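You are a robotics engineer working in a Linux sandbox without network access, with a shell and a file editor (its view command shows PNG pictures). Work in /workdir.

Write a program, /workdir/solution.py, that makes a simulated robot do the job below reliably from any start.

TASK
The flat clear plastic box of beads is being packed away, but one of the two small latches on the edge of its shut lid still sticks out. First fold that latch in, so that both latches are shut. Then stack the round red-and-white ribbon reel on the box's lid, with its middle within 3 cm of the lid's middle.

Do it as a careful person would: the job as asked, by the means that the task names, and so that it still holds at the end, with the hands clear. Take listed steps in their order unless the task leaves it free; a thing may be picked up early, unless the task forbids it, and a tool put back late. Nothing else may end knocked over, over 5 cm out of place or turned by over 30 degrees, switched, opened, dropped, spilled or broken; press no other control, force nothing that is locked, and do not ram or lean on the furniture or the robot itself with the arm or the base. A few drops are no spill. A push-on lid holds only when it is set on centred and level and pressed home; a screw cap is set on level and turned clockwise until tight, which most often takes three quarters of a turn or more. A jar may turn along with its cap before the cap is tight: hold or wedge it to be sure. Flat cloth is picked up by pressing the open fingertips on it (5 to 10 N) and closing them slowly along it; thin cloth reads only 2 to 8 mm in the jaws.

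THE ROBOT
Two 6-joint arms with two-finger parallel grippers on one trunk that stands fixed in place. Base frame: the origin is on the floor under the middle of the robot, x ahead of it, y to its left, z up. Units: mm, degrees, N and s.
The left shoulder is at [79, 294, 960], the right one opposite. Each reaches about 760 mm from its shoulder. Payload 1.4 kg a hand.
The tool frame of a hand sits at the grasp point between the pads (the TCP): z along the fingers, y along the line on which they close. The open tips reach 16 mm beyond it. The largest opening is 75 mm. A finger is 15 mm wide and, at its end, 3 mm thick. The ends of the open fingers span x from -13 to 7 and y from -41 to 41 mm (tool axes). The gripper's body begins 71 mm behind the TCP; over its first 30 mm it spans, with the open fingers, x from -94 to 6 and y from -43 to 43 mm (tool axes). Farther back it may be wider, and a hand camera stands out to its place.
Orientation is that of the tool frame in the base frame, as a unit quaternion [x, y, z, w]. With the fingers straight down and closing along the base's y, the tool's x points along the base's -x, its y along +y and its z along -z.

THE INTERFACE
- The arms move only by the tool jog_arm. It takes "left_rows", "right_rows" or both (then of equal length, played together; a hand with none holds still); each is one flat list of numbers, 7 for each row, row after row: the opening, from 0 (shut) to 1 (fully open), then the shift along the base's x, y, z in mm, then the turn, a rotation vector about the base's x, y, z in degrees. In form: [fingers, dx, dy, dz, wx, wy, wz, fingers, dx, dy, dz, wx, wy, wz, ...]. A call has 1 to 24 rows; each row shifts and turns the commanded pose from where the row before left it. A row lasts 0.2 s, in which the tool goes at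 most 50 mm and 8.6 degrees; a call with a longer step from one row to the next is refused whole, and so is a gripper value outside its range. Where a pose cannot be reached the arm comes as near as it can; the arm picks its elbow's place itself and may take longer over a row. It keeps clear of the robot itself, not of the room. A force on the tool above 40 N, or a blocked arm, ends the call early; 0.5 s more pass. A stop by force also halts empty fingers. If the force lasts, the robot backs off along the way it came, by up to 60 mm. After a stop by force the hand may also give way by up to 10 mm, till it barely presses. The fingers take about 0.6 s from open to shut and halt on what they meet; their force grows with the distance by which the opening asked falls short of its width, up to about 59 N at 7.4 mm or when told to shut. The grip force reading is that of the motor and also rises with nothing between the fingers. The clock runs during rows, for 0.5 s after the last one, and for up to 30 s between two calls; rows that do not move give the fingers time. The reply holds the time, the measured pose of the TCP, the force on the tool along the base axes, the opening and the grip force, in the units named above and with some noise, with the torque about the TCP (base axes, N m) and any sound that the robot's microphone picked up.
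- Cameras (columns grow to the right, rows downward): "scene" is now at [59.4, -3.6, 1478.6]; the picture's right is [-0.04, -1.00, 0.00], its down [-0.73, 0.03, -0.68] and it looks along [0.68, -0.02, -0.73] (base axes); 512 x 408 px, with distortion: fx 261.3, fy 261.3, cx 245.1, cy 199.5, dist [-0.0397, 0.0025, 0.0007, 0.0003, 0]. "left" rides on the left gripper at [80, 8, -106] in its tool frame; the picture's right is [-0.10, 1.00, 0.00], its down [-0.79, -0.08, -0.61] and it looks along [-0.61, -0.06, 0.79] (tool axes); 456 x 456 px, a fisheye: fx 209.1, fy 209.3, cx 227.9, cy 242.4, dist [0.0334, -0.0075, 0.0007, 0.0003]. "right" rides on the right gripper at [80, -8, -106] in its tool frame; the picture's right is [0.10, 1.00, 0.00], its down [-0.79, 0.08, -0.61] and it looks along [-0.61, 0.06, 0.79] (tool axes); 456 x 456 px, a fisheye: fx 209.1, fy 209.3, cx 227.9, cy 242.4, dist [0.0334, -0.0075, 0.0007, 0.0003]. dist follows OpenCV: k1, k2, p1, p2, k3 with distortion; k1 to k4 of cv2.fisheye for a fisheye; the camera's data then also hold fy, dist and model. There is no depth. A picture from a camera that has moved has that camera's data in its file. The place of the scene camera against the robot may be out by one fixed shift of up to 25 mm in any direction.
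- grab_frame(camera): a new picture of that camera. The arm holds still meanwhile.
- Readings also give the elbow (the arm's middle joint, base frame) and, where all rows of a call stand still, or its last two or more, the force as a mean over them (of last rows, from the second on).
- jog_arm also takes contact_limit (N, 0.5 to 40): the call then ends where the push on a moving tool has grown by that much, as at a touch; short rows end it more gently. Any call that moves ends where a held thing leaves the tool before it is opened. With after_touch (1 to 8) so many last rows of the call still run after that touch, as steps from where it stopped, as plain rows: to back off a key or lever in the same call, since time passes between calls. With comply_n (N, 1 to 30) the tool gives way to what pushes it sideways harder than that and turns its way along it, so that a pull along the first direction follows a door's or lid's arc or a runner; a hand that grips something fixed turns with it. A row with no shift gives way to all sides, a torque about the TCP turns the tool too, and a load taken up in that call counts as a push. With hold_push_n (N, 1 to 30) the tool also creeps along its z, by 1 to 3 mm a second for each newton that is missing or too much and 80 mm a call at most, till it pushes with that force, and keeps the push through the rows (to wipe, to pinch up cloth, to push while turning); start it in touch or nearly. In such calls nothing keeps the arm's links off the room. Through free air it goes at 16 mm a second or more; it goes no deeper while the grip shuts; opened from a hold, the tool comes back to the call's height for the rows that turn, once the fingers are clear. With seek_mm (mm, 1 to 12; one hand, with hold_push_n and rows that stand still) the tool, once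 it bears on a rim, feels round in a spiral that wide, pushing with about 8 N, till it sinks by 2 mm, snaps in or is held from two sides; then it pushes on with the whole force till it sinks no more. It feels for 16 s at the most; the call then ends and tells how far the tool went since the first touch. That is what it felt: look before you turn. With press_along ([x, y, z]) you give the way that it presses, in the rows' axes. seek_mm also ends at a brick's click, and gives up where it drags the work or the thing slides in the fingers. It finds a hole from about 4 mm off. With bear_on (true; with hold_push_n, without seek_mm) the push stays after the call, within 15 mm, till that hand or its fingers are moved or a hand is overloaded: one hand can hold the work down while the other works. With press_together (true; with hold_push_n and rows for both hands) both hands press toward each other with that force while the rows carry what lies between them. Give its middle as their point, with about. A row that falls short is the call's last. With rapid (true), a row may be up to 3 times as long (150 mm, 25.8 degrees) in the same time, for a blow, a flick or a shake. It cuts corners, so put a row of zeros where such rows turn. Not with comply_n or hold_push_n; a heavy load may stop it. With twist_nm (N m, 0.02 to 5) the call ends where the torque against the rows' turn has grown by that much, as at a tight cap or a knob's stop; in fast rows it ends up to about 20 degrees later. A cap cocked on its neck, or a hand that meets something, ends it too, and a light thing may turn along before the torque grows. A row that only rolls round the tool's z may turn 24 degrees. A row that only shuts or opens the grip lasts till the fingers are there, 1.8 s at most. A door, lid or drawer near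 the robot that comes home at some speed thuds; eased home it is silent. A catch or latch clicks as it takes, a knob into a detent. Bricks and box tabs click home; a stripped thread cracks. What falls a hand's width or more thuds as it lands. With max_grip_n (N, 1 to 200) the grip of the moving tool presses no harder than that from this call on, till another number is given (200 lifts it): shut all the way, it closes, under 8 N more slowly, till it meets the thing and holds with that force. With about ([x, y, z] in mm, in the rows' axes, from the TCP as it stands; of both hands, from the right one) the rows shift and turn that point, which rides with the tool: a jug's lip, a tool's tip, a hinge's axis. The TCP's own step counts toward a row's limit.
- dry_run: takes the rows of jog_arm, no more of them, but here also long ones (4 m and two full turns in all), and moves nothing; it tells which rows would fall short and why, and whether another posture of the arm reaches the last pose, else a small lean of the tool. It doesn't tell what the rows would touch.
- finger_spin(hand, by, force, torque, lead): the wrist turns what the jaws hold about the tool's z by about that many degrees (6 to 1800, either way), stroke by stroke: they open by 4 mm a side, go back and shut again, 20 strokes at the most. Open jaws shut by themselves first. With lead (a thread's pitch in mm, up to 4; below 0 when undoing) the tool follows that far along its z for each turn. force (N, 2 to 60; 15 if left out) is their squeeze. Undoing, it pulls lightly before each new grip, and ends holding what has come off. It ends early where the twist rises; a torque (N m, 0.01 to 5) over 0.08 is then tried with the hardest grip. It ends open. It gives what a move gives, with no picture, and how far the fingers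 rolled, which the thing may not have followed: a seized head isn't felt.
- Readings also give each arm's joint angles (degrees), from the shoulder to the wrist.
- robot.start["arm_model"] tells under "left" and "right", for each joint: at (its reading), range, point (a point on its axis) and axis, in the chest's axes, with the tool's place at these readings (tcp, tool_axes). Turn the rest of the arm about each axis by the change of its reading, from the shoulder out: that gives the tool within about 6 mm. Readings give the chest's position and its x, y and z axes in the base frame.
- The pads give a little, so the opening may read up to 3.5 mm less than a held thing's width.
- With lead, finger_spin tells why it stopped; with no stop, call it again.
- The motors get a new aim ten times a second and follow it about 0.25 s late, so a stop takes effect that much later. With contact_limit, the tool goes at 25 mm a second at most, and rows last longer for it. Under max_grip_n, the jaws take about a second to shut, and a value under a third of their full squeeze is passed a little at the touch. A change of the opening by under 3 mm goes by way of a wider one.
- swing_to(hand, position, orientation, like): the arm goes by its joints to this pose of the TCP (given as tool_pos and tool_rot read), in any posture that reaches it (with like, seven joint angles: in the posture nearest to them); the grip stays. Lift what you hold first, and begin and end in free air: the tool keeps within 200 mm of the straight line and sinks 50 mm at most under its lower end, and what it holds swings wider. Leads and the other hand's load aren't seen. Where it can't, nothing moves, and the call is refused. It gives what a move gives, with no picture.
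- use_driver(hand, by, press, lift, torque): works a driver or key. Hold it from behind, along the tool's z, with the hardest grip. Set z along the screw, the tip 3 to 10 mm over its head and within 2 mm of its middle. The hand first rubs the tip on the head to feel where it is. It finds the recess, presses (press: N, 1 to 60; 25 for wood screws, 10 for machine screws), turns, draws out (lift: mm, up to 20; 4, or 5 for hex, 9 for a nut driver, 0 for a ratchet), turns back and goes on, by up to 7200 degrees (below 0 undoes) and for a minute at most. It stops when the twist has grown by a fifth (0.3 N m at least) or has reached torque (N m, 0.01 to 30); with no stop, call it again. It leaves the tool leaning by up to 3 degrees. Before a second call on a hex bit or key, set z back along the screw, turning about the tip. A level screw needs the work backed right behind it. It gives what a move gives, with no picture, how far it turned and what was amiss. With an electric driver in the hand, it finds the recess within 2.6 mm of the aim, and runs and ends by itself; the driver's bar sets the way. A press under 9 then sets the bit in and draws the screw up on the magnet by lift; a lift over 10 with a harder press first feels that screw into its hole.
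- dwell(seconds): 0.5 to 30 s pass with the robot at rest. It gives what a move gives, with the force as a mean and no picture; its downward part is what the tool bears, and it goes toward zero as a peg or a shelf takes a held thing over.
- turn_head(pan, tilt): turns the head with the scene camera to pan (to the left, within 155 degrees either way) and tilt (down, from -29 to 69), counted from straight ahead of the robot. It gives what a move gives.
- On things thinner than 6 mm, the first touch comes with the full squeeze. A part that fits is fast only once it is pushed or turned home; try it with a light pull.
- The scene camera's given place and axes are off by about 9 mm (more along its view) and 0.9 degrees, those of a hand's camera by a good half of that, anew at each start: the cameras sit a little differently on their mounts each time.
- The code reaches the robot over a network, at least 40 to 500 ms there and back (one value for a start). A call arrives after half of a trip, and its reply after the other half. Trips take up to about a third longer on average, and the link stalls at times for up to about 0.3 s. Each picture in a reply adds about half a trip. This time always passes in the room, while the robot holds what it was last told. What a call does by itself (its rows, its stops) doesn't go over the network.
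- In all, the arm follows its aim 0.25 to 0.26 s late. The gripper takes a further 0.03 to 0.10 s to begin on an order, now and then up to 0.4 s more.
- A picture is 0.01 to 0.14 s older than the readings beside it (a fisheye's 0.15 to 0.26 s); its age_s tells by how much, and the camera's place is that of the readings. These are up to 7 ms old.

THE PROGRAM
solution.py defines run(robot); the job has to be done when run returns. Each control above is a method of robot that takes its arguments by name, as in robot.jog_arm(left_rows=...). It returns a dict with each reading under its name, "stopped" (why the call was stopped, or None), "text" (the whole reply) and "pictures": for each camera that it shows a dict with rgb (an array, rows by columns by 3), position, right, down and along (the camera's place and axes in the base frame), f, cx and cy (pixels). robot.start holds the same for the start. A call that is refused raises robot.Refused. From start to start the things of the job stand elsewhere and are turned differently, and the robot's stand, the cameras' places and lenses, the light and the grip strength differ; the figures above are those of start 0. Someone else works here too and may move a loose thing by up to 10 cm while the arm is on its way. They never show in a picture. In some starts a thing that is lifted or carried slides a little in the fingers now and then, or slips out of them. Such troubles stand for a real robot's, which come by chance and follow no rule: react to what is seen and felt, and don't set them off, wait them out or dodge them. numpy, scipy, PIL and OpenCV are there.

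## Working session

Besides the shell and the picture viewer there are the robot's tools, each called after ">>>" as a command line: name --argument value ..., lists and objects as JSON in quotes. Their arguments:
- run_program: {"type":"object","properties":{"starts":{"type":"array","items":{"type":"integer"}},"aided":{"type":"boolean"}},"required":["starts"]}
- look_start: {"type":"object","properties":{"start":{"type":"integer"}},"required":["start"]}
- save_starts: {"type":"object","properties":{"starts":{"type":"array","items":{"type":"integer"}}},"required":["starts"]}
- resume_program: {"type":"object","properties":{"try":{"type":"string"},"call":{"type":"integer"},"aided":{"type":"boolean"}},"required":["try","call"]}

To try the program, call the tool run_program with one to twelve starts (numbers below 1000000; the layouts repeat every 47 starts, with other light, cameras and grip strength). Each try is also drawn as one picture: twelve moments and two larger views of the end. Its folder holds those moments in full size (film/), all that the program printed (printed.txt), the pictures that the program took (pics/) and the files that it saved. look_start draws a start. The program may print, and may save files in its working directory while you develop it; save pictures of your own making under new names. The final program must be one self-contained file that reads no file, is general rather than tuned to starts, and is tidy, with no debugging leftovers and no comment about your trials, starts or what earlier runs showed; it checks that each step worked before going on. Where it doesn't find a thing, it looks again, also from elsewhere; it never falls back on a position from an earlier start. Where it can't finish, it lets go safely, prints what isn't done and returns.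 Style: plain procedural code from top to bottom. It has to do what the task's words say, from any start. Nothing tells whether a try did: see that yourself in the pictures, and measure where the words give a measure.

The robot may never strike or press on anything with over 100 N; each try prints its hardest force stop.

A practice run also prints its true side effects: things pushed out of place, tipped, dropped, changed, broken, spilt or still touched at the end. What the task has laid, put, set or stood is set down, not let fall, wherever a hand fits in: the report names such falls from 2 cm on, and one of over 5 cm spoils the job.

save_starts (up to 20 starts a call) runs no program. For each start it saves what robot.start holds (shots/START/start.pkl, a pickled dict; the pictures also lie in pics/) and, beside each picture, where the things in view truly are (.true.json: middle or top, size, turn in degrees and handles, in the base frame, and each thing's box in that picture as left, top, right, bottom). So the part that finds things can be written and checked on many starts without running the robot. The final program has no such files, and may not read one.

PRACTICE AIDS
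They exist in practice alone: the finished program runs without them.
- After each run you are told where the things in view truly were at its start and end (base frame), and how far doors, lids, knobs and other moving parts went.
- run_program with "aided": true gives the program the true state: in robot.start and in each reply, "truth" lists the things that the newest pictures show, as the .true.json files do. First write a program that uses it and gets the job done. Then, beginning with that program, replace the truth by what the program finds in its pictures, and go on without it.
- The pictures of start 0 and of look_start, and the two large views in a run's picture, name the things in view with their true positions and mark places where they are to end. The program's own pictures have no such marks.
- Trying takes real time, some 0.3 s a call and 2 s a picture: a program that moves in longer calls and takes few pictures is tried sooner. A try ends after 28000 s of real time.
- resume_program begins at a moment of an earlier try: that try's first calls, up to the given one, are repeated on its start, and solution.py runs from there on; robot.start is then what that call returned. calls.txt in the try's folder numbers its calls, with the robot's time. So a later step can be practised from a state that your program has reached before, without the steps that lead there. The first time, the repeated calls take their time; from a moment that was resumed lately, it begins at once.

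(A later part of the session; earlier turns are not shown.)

```bash
cd /workdir; cat src/p5_task.py
```

```text
# ---------------------------------------------------------------- looking

def hide_reel(picture, pose, margin):
    circle = (REEL_RADIUS + margin) * turn(np.outer(np.arange(0, 360, 15), UP))[:, 0]
    hide(picture, pose[0] + np.r_[circle + margin * UP, circle - (REEL_HEIGHT + margin) * UP] @ pose[1].T)


def survey(work):
    """Find the box and the reel with the head camera, the hands out of the way. Returns whether that worked."""
    for arm in work["arms"]:
        park(arm)
    for view in HEAD_VIEWS:
        if view != work["head"]:
            work["robot"].turn_head(pan=view[0], tilt=view[1])
            work["head"] = view
        picture = take_picture(work["robot"], "scene")
        eye = picture["position"] = picture["position"] + work["head_shift"]
        reel, box = ((np.array([400, 0, TABLE_Z + height]), np.eye(3)) for height in (REEL_HEIGHT, BOX_HEIGHT))
        reel_score, reel = search(picture, reel_looks, 48, 3, reel, 520, weights=REEL_WEIGHTS)
        hide_reel(picture, reel, 1)
        box_score, box = search(picture, box_looks, 132, 6, box, 500, range(0, 360, 10))
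        _, box = search(picture, box_looks, 132, 3, box, 12, np.arange(-6, 7, 1.5))
        _log('SURVEY reel %.2f box %.2f' % (reel_score, box_score), reel[0], box[0], round(heading(box[1][:, 0])))  # DEV
        if reel_score > 0.45 and box_score > 0.45:
            raised = eye + (reel[0] - eye) * (1 + BOX_HEIGHT / (reel[0] - eye)[2])
            work["stacked"] = (abs((raised - box[0]) @ box[1])[:2] < BOX_HALF).all()
            if work["touched"]:
                (old_place, old_direction), (place, direction) = planar(work["box"]), planar(box)
                work["shifted"] += place - old_place
                work["turned"] *= direction / old_direction
            work["room"], work["front"] = free_table(picture, box, reel)
            work.update(box=box, reel=(raised, reel[1]) if work["stacked"] else reel, touched=False)
            return True
    return False


def look(arm, find, guess, reach):
    """Find a thing with a hand's camera. Where that fails, later plans will look from elsewhere."""
    arm["picture"] = hand_picture(arm)
    pose = find(arm["picture"], guess, reach)
    if pose is None:
        arm["blind"].append(tool_pose(arm)[1])
    return pose


def view_box(work, arms):
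    """Look at the box from close above. Returns the arm that did it, and the box's pose or None."""
    cost, arm, place, axes = plan_view(arms, work["box"])
    if np.isinf(cost):
        return arm, None
    reach_out(work["arms"], arm, 1, place, axes)
    return arm, look(arm, find_box, work["box"], 60)


def inspect_latches(work):
    """How far each latch is seen to stick out, or None. The first look also corrects the head camera's place."""
    arm, box = view_box(work, work["arms"])
    if box is None:
        return None
    if not work["head_shift"].any():
        shift = work["head_shift"] = flat(box[0] - work["box"][0])
        for thing in "box", "reel":
            work[thing] = work[thing][0] + shift, work[thing][1]
    latches = np.array([sticking_out(arm["picture"], box, along) for along in LATCHES])
    return None if np.isnan(latches).any() else latches


# ---------------------------------------------------------------- the box

def approach_wall(work, spot, facing, path, most_overhang):
    """Bring shut fingers over a spot of the lid's edge. Returns the arm, its axes and the wall it sees, or None."""
    box = work["box"]
    wall = wall_pose(box, spot, facing)
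    cost, arm, axes = plan_stroke(work["arms"], wall, path, most_overhang)
    _log('APPROACH', spot, facing, cost, arm['side'], overhang(axes, wall[1]))  # DEV
    if np.isinf(cost):
        return None
    reach_out(work["arms"], arm, 0, wall[0] + wall[1] @ [0, 12, 55] - leading_tip(axes, wall[1][:, 1]), axes)
    box = look(arm, find_box, box, 54)
    if box is None:
        return None
    wall = wall_pose(box, spot, facing)
    cost, _, axes = plan_stroke([arm], wall, path, most_overhang + 10, near=axes)
    _log('  replanned', cost, overhang(axes, wall[1]))  # DEV
    if np.isinf(cost):
        arm["caution"] += 8
        return None
    move(arm, wall[0] + wall[1] @ [0, 12, 15] - leading_tip(axes, wall[1][:, 1]), axes, 15)
    box = look(arm, find_box, box, 18)
    if box is None:
        return None
    wall = wall_pose(box, spot, facing)
    return arm, axes, (wall[0] - leading_tip(axes, wall[1][:, 1]), wall[1])


def fold_latch(work, along):
    """Wipe a latch down and inward with the fingertips until it clicks. Returns whether they got to wipe it."""
    wipe = np.array([[0, 8, 5], [0, 7, -5], [0, 5, -11], [0, 2, -13], [0, -1, -13], [0, -4, -13],
                     [0, -8, -12], [0, -12, -11], [0, -16, -10]])
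    ready = approach_wall(work, complex(along, BOX_HALF[1]), 1j, wipe[:7:2], 10)
    if ready is None:
        return False
    arm, axes, (origin, wall_axes) = ready
    clicks = arm["clicks"]
    move_exactly(arm, origin + wall_axes @ wipe[0], axes, 8)
    _log('  at', (tool_pose(arm)[0] - origin) @ wall_axes)  # DEV
    for point in wipe[1:]:
        went = move(arm, origin + wall_axes @ point, axes, 4)
        _log('  at', (tool_pose(arm)[0] - origin) @ wall_axes, 'for', point)  # DEV
        past_wall = (origin - tool_pose(arm)[0]) @ wall_axes[:, 1]
        if not went or arm["clicks"] > clicks or past_wall > 5:
            break
    move(arm, origin + [[0, 11, -7], [0, 12, 30]] @ wall_axes.T, axes, 8)
    return True


def drag(work, find, thing, spots, shift, force):
    """Slide a thing with the shut fingertips pressed on its top by about so many N. Returns False if no arm can."""
    cost, arm, axes, offset = plan_press(work["arms"], thing, spots, shift)
    _log('DRAG', shift, offset, cost, arm['side'], axes[2] * 100)  # DEV
    if np.isinf(cost):
        return False
    reach_out(work["arms"], arm, 0, thing[0] + offset + 70 * UP, axes)
    thing = look(arm, find, thing, 54)
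    if thing is None:
        return True
    cost, _, axes, offset = plan_press([arm], thing, spots, shift, near=axes)
    _log('  again', offset, cost, axes[2] * 100)  # DEV
    if np.isinf(cost) or not move(arm, thing[0] + offset + 35 * UP, axes, 8):
        return False
    thing = look(arm, find, thing, 20)
    if thing is None or not move(arm, thing[0] + offset - 4 * UP, axes, 8):
        return True
    _log('  landed', tool_pose(arm)[0] - thing[0] - offset)  # DEV
    end = thing[0] + offset + shift
    lever = flat(end - shift / 2 - arm["base"])
    press = force * SOFTNESS * (lever @ lever) * (UP + 0.45 * unit(lever))
    arm["trim"] -= press
    if move(arm, [end - shift, end], axes, 8):
        move(arm, end + flat(end - tool_pose(arm)[0]).clip(-25, 25), axes, 8)
    _log('  missed', end - tool_pose(arm)[0])  # DEV
    arm["trim"] += press
    move(arm, tool_pose(arm)[0] + 35 * UP, axes, 8)
    look(arm, find, (thing[0] + shift, thing[1]), 30)
    return True


def push_wall(work, spot, facing, length):
    """Push the box by a fingertip on its side. Returns False if no arm can do that."""
    path = np.array([[0, 16, -12], [0, -length - 7, -12]])
    if np.isinf(plan_stroke(work["arms"], wall_pose(work["box"], spot, facing), path, 45)[0]):
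        return False
    _log('PUSH', spot, facing, path[1] * [1, 1, 0])  # DEV
    ready = approach_wall(work, spot, facing, path, 45)
    if ready is not None:
        arm, axes, (origin, wall_axes) = ready
        path = path + [[0, 0, 0], [0, 11 * np.tan(np.radians(overhang(axes, wall_axes).clip(0, 45))), 0]]
        start, end = origin + path @ wall_axes.T
        if move(arm, [start + 20 * wall_axes[:, 2], start], axes, 10) and move(arm, end, axes, 6):
            move(arm, end + 0.7 * flat(end - tool_pose(arm)[0]).clip(-12, 12), axes, 6)
        _log('  missed', (end - tool_pose(arm)[0]) @ wall_axes)  # DEV
        clear = tool_pose(arm)[0] + 8 * wall_axes[:, 1]
        move(arm, [clear, clear + 40 * UP], axes, 10)
    return True


def slide_box(work, badness):
    """Slide the box one step toward a pose of less badness. Returns whether there was such a step."""
    box, work["touched"] = work["box"], True
    for spot, facing, length in plan_pushes(work, badness):
        if abs(spot) < BOX_HALF[1]:
            place, axes = wall_pose(box, spot, facing)
            if drag(work, find_box, box, [place - box[0]], -length * axes[:, 1], 10):
                return True
        elif push_wall(work, spot, facing, length):
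            return True
    return False


def shut_latch(work):
    """Fold in the latch that sticks out; where it faces away out of reach, slide the box round first."""
    def reach_at_latch(place, direction):
        latch = place + direction * complex(LATCHES[chosen], BOX_HALF[1])
        return spare_reach(work["arms"], latch, 1j * direction, FOLD_REACH) - margin

    def badness(place, direction):
        return 3 * (15 - reach_at_latch(place, direction)).clip(0) + 0.15 * displacement(work, place, direction)

    chosen, wipes, margin = None, np.zeros(2), 0
    for _ in range(18):
        if not survey(work):
            return False
        if chosen is None:
            latches = inspect_latches(work)
            _log('LATCHES', latches, wipes)  # DEV
            if latches is None:
                continue
            signs = latches.max() < LATCH_SHUT, any(arm["clicks"] for arm in work["arms"]), wipes.sum() > 2
            if sum(signs) > 1:
                return True
            chosen = (latches - 2 * wipes).argmax()
        if reach_at_latch(*planar(work["box"])) > 0 or not slide_box(work, badness):
            margin = min(margin + 10, 40)
            if fold_latch(work, LATCHES[chosen]):
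                wipes[chosen] += 1
                chosen = None
    return False


def displacement(work, place, direction):
    """How far poses are from where the box stood before the hands moved it, with a degree counted as 1.7 mm."""
    now_place, now_direction = planar(work["box"])
    turned = np.angle(work["turned"] * direction / now_direction, deg=True)
    return np.hypot(abs(work["shifted"] + place - now_place), 1.7 * turned)


def put_box_back(work):
    """Slide the box back if the hands moved it. Returns whether its latches are shut after that."""
    slides = 0
    while displacement(work, *planar(work["box"])) > 22 + 2 * slides and slides < 12:
        _log('DISPLACED', np.round(work['shifted']), round(np.angle(work['turned'], deg=True)))  # DEV
        if not slide_box(work, lambda *pose: 2 * displacement(work, *pose).clip(8)) or not survey(work):
            break
        slides += 1
    return slides == 0 or shut_latch(work)


# ---------------------------------------------------------------- the reel

def slide_reel(work, shift):
    reel = work["reel"]
    inward = unit(min((flat(arm["base"] - reel[0]) for arm in work["arms"]), key=np.linalg.norm))
    drag(work, find_reel, reel, np.outer([0, 12, 20, 26, 31], inward), shift, 3.5)


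def behind(reel, axes, back, height):
    """The place of the TCP that has the pads some mm behind and above the middle of the reel's top."""
    return reel[0] - back * unit(np.cross(axes[:, 1], UP)) + height * UP - axes @ PAD


def grip_reel(arm, reel, axes):
    """Lower the open fingers behind the reel, slide them along its sides and grip it. Returns whether they hold it."""
    move_exactly(arm, behind(reel, axes, 24, 24), axes, 10, 4)
    reel = look(arm, find_reel, reel, 20)
    if reel is None:
        return False
    for back in 22, 0:
        if not move_exactly(arm, behind(reel, axes, back, 0), axes, 8, 2.5):
            return False
    return set_grip(arm, 0, max_grip_n=25) > 2 * REEL_RADIUS - 6


def holds_reel(arm):
    return arm["grip"] == 0 and arm["reading"][arm["side"] + "_opening"] > 1.5 * REEL_RADIUS


def let_go(arm):
    """Open the fingers and draw them back and up."""
    set_grip(arm, 1)
    position, axes = tool_pose(arm)
    back = position - 15 * unit(np.cross(axes[:, 1], UP))
    move(arm, [back + 8 * UP, back + 45 * UP], axes, 8)


def carry_reel(work, arm, picking):
    """Pick the reel up, carry it low and set it down on the lid; or back on the table, if that cannot be done."""
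    _, box = view_box(work, [arm])
    if box is None:
        return
    reel = work["reel"][0] + (box[0] - work["box"][0]) / 2, levelled(box)
    travel(arm, behind(reel, picking, 25, 70), picking)
    reel = look(arm, find_reel, reel, 60)
    if reel is None:
        return
    cost, _, picking, putting, short = plan_carry([arm], reel, box)
    _log('  carry', cost, np.degrees(np.arccos([-picking[2, 2], -putting[2, 2]])), short)  # DEV
    if np.isinf(cost):
        return
    if grip_reel(arm, reel, picking):
        picked_at = tool_pose(arm)[0]
        lifted = picked_at + (BOX_HEIGHT + CLEARANCE) * UP
        over_lid = (REEL_HEIGHT + CLEARANCE) * UP - short - putting @ PAD
        if (move_exactly(arm, lifted, picking, 10, 6) and holds_reel(arm)
                and move(arm, box[0] + over_lid, putting, 20) and holds_reel(arm)):
            picture, (position, axes) = hand_picture(arm), tool_pose(arm)
            hide_reel(picture, (position + axes @ PAD, axes @ picking.T), 6)
            above = (find_box(picture, box, 30) or box)[0] + over_lid
            move(arm, [above - 8 * UP, above - (CLEARANCE + 7) * UP], putting, 6)
            _log('  set down', tool_pose(arm)[0] - above + 20 * UP)  # DEV
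        elif holds_reel(arm):
            move(arm, [lifted, picked_at - 4 * UP], picking, 12)
    let_go(arm)


def stack_reel(work):
    """Put the reel on the middle of the lid. Returns whether it was seen to lie there."""
    for attempt in range(14):
        miss, margin = flat(work["box"][0] - work["reel"][0]), 15 + 3 * attempt
        _log('STACK', work['stacked'], miss)  # DEV
        if work["stacked"] and np.linalg.norm(miss) < 15 + min(attempt, 7):
            return True
        cost, arm, picking, putting, short = plan_carry(stacking_arms(work), work["reel"], work["box"], margin)
        _log('  carry', cost, arm['side'], np.degrees(np.arccos([-picking[2, 2], -putting[2, 2]])), short)  # DEV
        if work["stacked"]:
            slide_reel(work, miss)
        elif np.isfinite(cost):
            carry_reel(work, arm, picking)
        else:
            slide_reel(work, plan_slide(work, margin))
        if not survey(work):
            return False
    return work["stacked"] and np.linalg.norm(flat(work["box"][0] - work["reel"][0])) < 27


# ---------------------------------------------------------------- the job

def run(robot):
    arms = [make_arm(robot, side) for side in ("left", "right")]
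    work = {"robot": robot, "arms": arms, "head": None, "head_shift": np.zeros(3),
            "touched": False, "shifted": 0j, "turned": 1 + 0j}
    shut = stacked = False
    try:
        for arm in arms:
            park(arm)
            hand_picture(arm)
            _log('LENS', arm['lens_shift'], arm['clarity'])  # DEV
        shut = shut_latch(work) and put_box_back(work)
        stacked = shut and stack_reel(work)
    except robot.Refused as refusal:
        print("The robot refused a call:", refusal)
    for arm in arms:
        if holds_reel(arm):
            move(arm, tool_pose(arm)[0] - (BOX_HEIGHT + CLEARANCE) * UP, step=8)
            let_go(arm)
        park(arm)
    if not shut:
        print("Not done: the latch is not shut.")
    if abs(work["shifted"]) > 50 or abs(np.angle(work["turned"], deg=True)) > 30:
        print("Not done: the box is not back in its place.")
    if not stacked:
        print("Not done: the reel is not on the middle of the lid.")
```

```bash
cd /workdir; cat src/p1_head.py; cat src/p3_vision.py
```

```text
"""Fold in the bead box's open latch, then stack the ribbon reel on the middle of its lid.

Lengths are in mm and angles in degrees. A pose is a position and a 3 x 3 matrix whose columns are
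its axes in the base frame.
"""
import cv2
import numpy as np
from scipy import ndimage
from scipy.optimize import least_squares
from scipy.spatial.transform import Rotation

UP = np.array([0.0, 0.0, 1.0])
TABLE_Z = 750.0
MAP_HALF, MAP_PITCH = 500, 5
HEAD_VIEWS = [(0, 52), (0, 40), (25, 48), (-25, 48)]

# The hand, in its tool frame.
TIP_CORNERS = np.array([[x, y, 16.0] for x in (-4, 7) for y in (-2.5, 2.5)])
FINGER_EDGES = np.array([[0, 0.36, -1], [0, -0.36, -1], [-0.96, 0.3, -1], [-0.96, -0.3, -1]])
BODY_CORNERS = np.array([[x, y, -71.0] for x in (-94, 6) for y in (-43, 43)])
FINGER_OUTLINE = np.array([[6.7, 21.2, -47], [6.6, 6.9, -12.3], [6.7, 2, 13.5], [6, 0.7, 15.1], [-2.1, -0.2, 15.5],
                           [-14.6, -0.2, 3.3], [-43, 1.6, -28.7]])
PAD = np.array([-1.0, 0.0, 5.0])
LENS = np.array([80.0, 0.0, -106.0])
CAMERA_BODY, CAMERA_RADIUS = np.array([86.0, 0.0, -116.0]), 19.0
# Tilted by more than this, the fingertips slide over a top instead of dragging it.
DRAG_TILT = 41.2

# The arm.
DEAD_BAND = np.array([0.2, 0.75, 0.3, 0.3, 0.25, 0.22])
# How far the hand gives way, for each N and each squared mm of its distance from the base.
SOFTNESS = 1.37e-5
# How far from its base an arm can fold a latch or push a wall, by the angle that the wall faces away from it.
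FOLD_REACH = [60, 90, 120, 150, 180], [712, 692, 635, 520, 440]
PUSH_REACH = [90, 120, 165], [712, 688, 630]
PICK_REACH, PUT_REACH = 640.0, 715.0

# The box. Its frame lies in the middle of its lid, with x along it and y toward the latches.
BOX_HALF, BOX_HEIGHT = np.array([93.0, 64.5]), 23.0
LATCHES = -50.5, 50.5
# A latch that stands out by more than this is open.
LATCH_SHUT = 9.2
# The lever at which a push turns the box as readily as it shifts it.
TURNING_DRAG = 90.0
CELL = np.array([30.25, 30.55])
# Brightness, redness and yellowness of its compartments against the table.
BEAD_TONES = 0.01 * np.dstack([
    [[-18, -19, -19, -19, -17, -13], [-23, -21, -15, -17, -22, -11],
     [-20, -15, -18, -18, -23, -10], [-7, -26, -20, -21, -23, -11]],
    [[5, -3, 1, 2, 0, 5], [-1, -3, -8, 4, 5, -1], [-1, -4, -2, 5, 9, -2], [1, -1, -5, 8, 6, -1]],
    [[-8, -19, -25, -21, -18, -9], [-18, -19, -31, -23, -14, -8],
     [-20, -19, -27, -14, -11, -16], [-15, -19, -30, -16, -16, -18]]])

# The reel. Its frame lies in the middle of its top.
REEL_RADIUS, REEL_HEIGHT = 36.0, 16.0
RING_RADII, RIBBON_RADIUS = (26.6, 31.6), 30.6
# How far above the lid it is carried.
CLEARANCE = 20.0
# Tones of its white top, of the red ring on that, and of its ribbon, and how much each tone tells.
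REEL_TONES = np.array([[0.37, -0.05, -0.12], [-0.8, 0.58, 0.5], [-0.8, 0.35, 0.2]])
REEL_WEIGHTS = 1, 12, 1


# ---------------------------------------------------------------- pictures

def project(picture, points):
    x, y, z = np.moveaxis((points - picture["position"]) @ picture["axes"], -1, 0)
    off_axis, k = np.hypot(x, y) + 1e-9, picture["dist"]
    if picture["model"] == "fisheye":
        r, terms = np.arctan2(off_axis, z), [k[3], k[2], k[1], k[0], 1]
    else:
        r, terms = np.minimum(off_axis / np.maximum(z, 1), 2), [k[4], k[1], k[0], 1]
    scale = r * np.polyval(terms, r * r) / off_axis
    return np.stack([picture["f"] * x * scale + picture["cx"], picture["fy"] * y * scale + picture["cy"]], -1)


def sample(picture, points):
    """The colours seen at an array of points; NaN where the camera does not see them."""
    pixels = project(picture, points).astype(np.float32).reshape(len(points), -1, 2)
    colours = cv2.remap(picture["rgb"], pixels, None, cv2.INTER_LINEAR, borderValue=(np.nan,) * 3)
    return colours.reshape(points.shape)


def lattice(origin, axes, xs, ys):
    return origin + np.multiply.outer(ys, axes[:, 1])[:, None] + np.multiply.outer(xs, axes[:, 0])


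def tones(rgb):
    """Brightness, redness and yellowness as logarithms, so that light and colour cast only shift them."""
    red, green, blue = np.moveaxis(np.log((rgb + 12) / 180), -1, 0)
    return np.stack([green, red - 1.5 * green + 0.5 * blue, red - blue], -1).astype(np.float32)


def take_picture(robot, camera):
    picture = dict(robot.grab_frame(camera=camera)["pictures"][camera])
    picture["rgb"] = np.array(picture["rgb"], np.float32)
    picture["axes"] = np.array([picture["right"], picture["down"], picture["along"]], float).T
    return picture


def hide(picture, points):
    """Mark the part of a picture that a body with these corners covers as unseen."""
    hull = cv2.convexHull(project(picture, points).round().astype(np.int32))
    covered = cv2.fillConvexPoly(np.zeros(picture["rgb"].shape[:2], np.uint8), hull, 1)
    picture["rgb"][cv2.dilate(covered, np.ones((5, 5))) > 0] = np.nan


def hand_picture(arm):
    """A picture from a hand's camera, placed by the fingers that it shows, and with the hand hidden."""
    picture = take_picture(arm["robot"], arm["side"])
    position, axes = tool_pose(arm)
    opening = arm["reading"][arm["side"] + "_opening"]
    stops = np.interp(np.arange(32), [0, 6, 12, 21, 25, 31], [0, 1, 2, 4, 5, 6])
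    finger = np.stack([np.interp(stops, range(7), column) for column in FINGER_OUTLINE.T], -1) + [0, opening / 2, 0]
    fingers = position + np.stack([finger, finger[::-1] * [1, -1, 1]]) @ axes.T
    if opening > 74 and arm["grip"] == 1:
        brightness = np.sqrt(picture["rgb"].mean(-1))
        inward = unit(np.gradient(project(picture, fingers), axis=1)).reshape(-1, 2)[:, ::-1] * [1, -1]
        shift = np.zeros(3)
        for step, count, gap in (2, 10, 2.5), (0.7, 4, 1.5), (0.2, 4, 1.2):
            shifts = shift + step * (np.indices([2 * count + 1] * 3).reshape(3, -1).T - count)
            pixels = project(picture, fingers.reshape(-1, 3) - shifts[:, None] @ axes.T)
            outer, inner = (cv2.remap(brightness, (pixels + side * inward).astype(np.float32), None, cv2.INTER_LINEAR)
                            for side in (-gap, gap))
            contrast = np.tanh((outer - inner) / 5)
            best = contrast.mean(1).argmax()
            shift, clarity = shifts[best], np.percentile(contrast[best], 15)
        if clarity > arm["clarity"]:
            arm["lens_shift"], arm["clarity"] = shift, clarity
    picture["position"] = picture["position"] + axes @ arm["lens_shift"]
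    rows, columns = np.indices(picture["rgb"].shape[:2])
    picture["rgb"][np.hypot(columns - picture["cx"], rows - picture["cy"]) > 1.14 * picture["f"]] = np.nan
    picture["rgb"][int(project(picture, fingers[0, 0])[1]):] = np.nan
    for finger in fingers:
        hide(picture, finger)
    return picture


def plane_view(picture, pose, half, pitch):
    """The tones on a square of the plane of a pose, as if seen from straight above."""
    count = 2 * int(half / pitch) + 1
    line = pitch * (np.arange(3 * count) - (3 * count - 1) / 2) / 3
    return tones(cv2.resize(sample(picture, lattice(*pose, line, line)), (count, count), interpolation=cv2.INTER_AREA))


def likeness(view, pattern, weights):
    """The correlation of a pattern with each place in a view, leaving out what is unknown in either."""
    def slide(a, b):
        return cv2.matchTemplate(a, b, cv2.TM_CCORR)

    seen, known = (np.isfinite(layers[..., 0]).astype(np.float32) for layers in (view, pattern))
    count = slide(seen, known).clip(1)
    scores = []
    for got, wanted in zip(*(cv2.split(np.nan_to_num(layers).astype(np.float32)) for layers in (view, pattern))):
        got_sum, wanted_sum, noise = slide(got, known), slide(seen, wanted), 0.05 * wanted.var() * known.sum()
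        got_spread = (slide(got * got, known) - got_sum ** 2 / count).clip(0) + noise
        wanted_spread = (slide(seen, wanted * wanted) - wanted_sum ** 2 / count).clip(0) + noise
        scores.append((slide(got, wanted) - got_sum * wanted_sum / count) / np.sqrt(got_spread * wanted_spread))
    return np.average(scores, 0, weights) * np.minimum(3 * count / known.sum(), 1)


def search(picture, looks, half, pitch, guess, reach, turns=(0,), weights=None):
    """The score and pose at which a thing that looks so fits best, in the plane of a guessed pose."""
    origin, axes = guess
    line = pitch * np.arange(-(half // pitch), half // pitch + 1)
    view = plane_view(picture, guess, half + reach, pitch)
    found = []
    for angle in turns:
        turned = axes @ turn(angle * UP)
        pattern = looks((picture["position"] - origin) @ turned, lattice(0, turn(-angle * UP), line, line))
        score = likeness(view, pattern, weights)
        ys, xs = pitch * (np.indices(score.shape).reshape(2, -1) - len(score) // 2)
        best = np.where(np.hypot(xs, ys) <= reach, score.ravel(), -1).argmax()
        found.append((score.flat[best], (origin + axes @ [xs[best], ys[best], 0], turned)))
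    return max(found, key=lambda one: one[0])


def snap(picture, pose, marks, normals, offsets, weights, level):
    """The pose that shifts marks on a thing by the offsets measured along their normals, and what is left over."""
    sights = pose[0] + (marks + offsets[:, None] * normals) @ pose[1].T - picture["position"]
    pixels = [project(picture, pose[0] + (marks + step) @ pose[1].T) for step in (0, normals, np.cross(UP, normals))]
    across, along = pixels[1] - pixels[0], unit(pixels[2] - pixels[0])
    pixels_per_mm = abs(across[:, 0] * along[:, 1] - across[:, 1] * along[:, 0])

    def changed(change):
        return pose[0] + change[:3], pose[1] @ turn(change[3:])

    def misfit(change):
        position, axes = changed(change)
        eye, ways = (picture["position"] - position) @ axes, sights @ axes
        hits = eye + ways * ((marks[:, 2] - eye[2]) / ways[:, 2])[:, None]
        return pixels_per_mm * ((hits - marks) * normals).sum(-1)

    def cost(change):
        return np.r_[weights * misfit(change), 8 * (changed(change)[1][:, 2] - level), 0.01 * change]

    change = least_squares(cost, np.zeros(6), loss="soft_l1", f_scale=0.5).x
    return changed(change), abs(misfit(change))


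def box_looks(eye, points):
    """The tones that an eye sees at a lattice of points on the lid's plane, in the box's frame."""
    layers = (points + np.multiply.outer([6, 11, 16], points - eye) / max(eye[2], 1))[..., :2]
    column, row = np.moveaxis((layers[0] / CELL + [3, 2]).clip(0, [5, 3]).astype(int), -1, 0)
    outside = (abs(layers) - CELL * [3, 2]).max(-1, keepdims=True).min(0)
    pattern = BEAD_TONES[row, column] * (([0, 0, 5] - outside) / 4 + 0.5).clip(0, 1)
    return np.where(outside < 16, cv2.GaussianBlur(pattern, (0, 0), 0.8), np.nan)


def fit_box(picture, pose):
    """Refine the box's pose by the pale walls between its compartments; also the share of them that was seen."""
    marks = np.array([[x, y + 0.5, 0] for x in range(-2, 3) for y in range(-2, 2)]
                     + [[x + 0.5, y, 0] for x in range(-3, 3) for y in range(-1, 2)]) * [*CELL, 0] - [0, 0, 4]
    normals = np.repeat(np.eye(3)[:2], [20, 18], axis=0)
    for reach, length in (9, 25), (4, 15), (2.5, 12):
        steps = np.arange(-reach - 3, reach + 3.1, 0.25)
        strips = (marks[:, None, None] + steps[:, None, None] * normals[:, None, None]
                  + np.arange(-length, length + 1)[:, None] * np.cross(UP, normals)[:, None, None])
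        blue = np.sort(np.log(sample(picture, pose[0] + strips @ pose[1].T)[..., 2] + 12))
        profiles = ndimage.gaussian_filter1d(blue[..., :3 * length // 2].mean(2), 2, axis=1)
        ridges = np.nan_to_num(profiles[:, 12:-12] - (profiles[:, :-24] + profiles[:, 24:]) / 2)
        weights = (ridges.max(1) / 0.06).clip(0, 1)
        pose, misfit = snap(picture, pose, marks, normals, steps[12 + ridges.argmax(1)], weights, UP)
    in_view = np.isfinite(profiles).all(1)
    return pose, ((misfit < 1) * weights)[in_view].sum() / max(in_view.sum(), 9)


def find_box(picture, guess, reach):
    """The box's exact pose in a hand's picture, within some mm of a guess, or None."""
    ribbon = ndimage.binary_dilation(tones(picture["rgb"])[..., 1] > 0.5, iterations=3)
    picture = dict(picture, rgb=np.where(ribbon[..., None], np.nan, picture["rgb"]))
    planes = [(guess[0] + rise * UP, guess[1]) for rise in np.linspace(-reach, reach, 9) / 2]
    starts = [search(picture, box_looks, 132, 4, plane, reach, [-4, 0, 4])[1] for plane in planes]
    best, found = 0, None
    for start in [guess, *starts]:
        pose, share = fit_box(picture, start)
        score, _ = search(picture, box_looks, 132, 4, pose, 0)
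        twist = angle_between(pose[1], guess[1])
        if share > 0.8 and score > 0.37 and twist < 14 and share + 2 * score > best:
            best, found = share + 2 * score, pose
            _best = share, score, twist  # DEV
    _log('  box none') if found is None else _log('  box score %.2f share %.2f' % (_best[1], _best[0]), found[0], found[0] - guess[0], round(_best[2]))  # DEV
    return found


def reel_parts(eye, points):
    """How much of the reel's top, its red ring and its ribbon an eye sees toward a lattice of points in its frame."""
    def within(radius, places):
        gap = radius - np.linalg.norm(places, axis=-1)
        return (gap / (np.hypot(*np.gradient(gap)).clip(0.1, 8)) + 0.5).clip(0, 1)

    ways = points - eye
    drift = flat(ways) / (-ways[..., 2:]).clip(0.1)
    hits = flat(eye) + eye[2] * drift
    depth = (-(hits * drift).sum(-1) / (drift ** 2).sum(-1).clip(1e-6)).clip(1, REEL_HEIGHT - 1)
    top = within(REEL_RADIUS, hits)
    ring = within(RING_RADII[1], hits) - within(RING_RADII[0], hits)
    past_flange = (1 - top) * (1 - within(REEL_RADIUS, hits + drift))
    ribbon = within(RIBBON_RADIUS, hits + depth[..., None] * drift) * past_flange
    return np.dstack([top, ring, ribbon])


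def reel_looks(eye, points):
    return cv2.GaussianBlur(reel_parts(eye, points) @ REEL_TONES, (0, 0), 1.3)


def facing_pose(picture, place, normal, level):
    """The pose at a place whose z is this normal and whose x lies level, across the line of sight."""
    side = unit(np.cross(level, place - picture["position"]))
    return place, np.column_stack([side, np.cross(normal, side), normal])


def fit_reel(picture, place, level):
    """Refine the reel's pose by its red parts; also the share of the redness that is left unexplained."""
    def parts_at(change):
        position, axes = place + change[:3], upright @ turn([*change[3:], 0])
        return reel_parts((eye - position) @ axes, (points - position) @ axes)

    def misfit(change, blur):
        parts = np.where(seen[..., None], np.dstack([parts_at(change), seen, redness]), 0)
        parts = cv2.GaussianBlur(parts, (0, 0), blur)[seen]
        rest = parts[:, :4] @ np.linalg.lstsq(parts[:, :4], parts[:, 4], rcond=None)[0] - parts[:, 4]
        return np.r_[rest / (parts[:, 4].std() + 1) / len(rest) ** 0.5, 0.007 * change[:3], 0.003 * change[3:]]

    eye, line, change = picture["position"], np.arange(-45, 46), np.zeros(5)
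    upright = facing_pose(picture, place, level, level)[1]
    points = lattice(*facing_pose(picture, place, unit(eye - place), level), line, line)
    red, green, blue = np.moveaxis(sample(picture, points), -1, 0)
    redness = (red - 1.1 * np.maximum(1.5 * green - 0.5 * blue, blue)).clip(0)
    seen = np.isfinite(redness) & ndimage.binary_dilation(parts_at(change).any(-1), iterations=6)
    if seen.sum() < 500 or redness[seen].std() < 8:
        return None, 1
    for blur in 3, 1.3:
        fit = least_squares(misfit, change, args=(blur,), max_nfev=15, ftol=1e-4)
        change = fit.x
    return (place + change[:3], upright @ turn([*change[3:], 0])), 2 * fit.cost


def find_reel(picture, guess, reach):
    """The reel's pose in a hand's picture, within some mm of a guess, or None."""
    def looks(eye, points):
        return reel_looks(eye @ to_reel, points @ to_reel)

    place, level, nearer = guess[0], guess[1][:, 2], unit(picture["position"] - guess[0])
    screen = facing_pose(picture, place, nearer, level)[1]
    to_reel = screen.T @ facing_pose(picture, place, level, level)[1]
    found, least = None, 0.32
    for distance in np.linspace(-0.8, 0.8, 5) * reach:
        plane = place + distance * nearer, screen
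        score, (start, _) = search(picture, looks, 44, 2, plane, reach, weights=REEL_WEIGHTS)
        pose, rest = fit_reel(picture, start, level) if score > 0.3 else (None, 1)
        if rest < least:
            found, least = pose, rest
            _score = score  # DEV
    _log('  reel not found') if found is None else _log('  reel score %.2f rest %.2f' % (_score, least), found[0], found[1][:2, 2] * 57, found[0] - guess[0])  # DEV
    return found


def sticking_out(picture, box, along):
    """How many mm the pale tab of a latch stands out from the lid's edge; NaN if it is hidden."""
    def paleness(x):
        points = lattice(box[0] - 3 * box[1][:, 2], box[1], x + np.arange(-4, 5), BOX_HALF[1] + lengths)
        return np.log(sample(picture, points) + 12).mean(1) @ [-1, 0, 1.5]

    lengths = np.arange(1.5, 14.1, 0.5)
    contrast = paleness(along) - np.fmax(paleness(along - 16), paleness(along + 16))
    if np.isnan(contrast[lengths < 11.5]).any():
        return np.nan
    root = ndimage.uniform_filter1d(contrast[:11], 5).max()
    return lengths[np.nancumsum(contrast - 0.55 * root).argmax()]


def free_table(picture, box, reel):
    """A map round the box of the distance to any other thing or edge, and where the table's front edge is."""
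    middle = flat(box[0]) + TABLE_Z * UP
    view = plane_view(picture, (middle, np.eye(3)), MAP_HALF, MAP_PITCH)
    view = cv2.GaussianBlur(np.nan_to_num(view, nan=-3), (0, 0), 0.8)
    even = (cv2.morphologyEx(view, cv2.MORPH_GRADIENT, np.ones((3, 3))) < [0.13, 0.05, 0.06]).all(-1)
    line = np.arange(-MAP_HALF, MAP_HALF + 1, MAP_PITCH)
    from_box = (abs(lattice(0, box[1].T, line, line)[..., :2]) - BOX_HALF).max(-1)
    parts, _ = ndimage.label(ndimage.binary_opening(even, iterations=2))
    table = parts == np.bincount(parts[(parts > 0) & (from_box < 100)], minlength=1).argmax()
    front = middle[0] + line[(table.mean(0) > 0.2).argmax()]
    from_reel = np.linalg.norm(flat(lattice(middle - reel[0], np.eye(3), line, line)), axis=-1) - REEL_RADIUS
    free = ndimage.median_filter(table, 5) | (from_box < 25) | (from_reel < 45) | (middle[0] + line < front + 15)
    return MAP_PITCH * (ndimage.distance_transform_edt(free) - ndimage.distance_transform_edt(~free)), front
```

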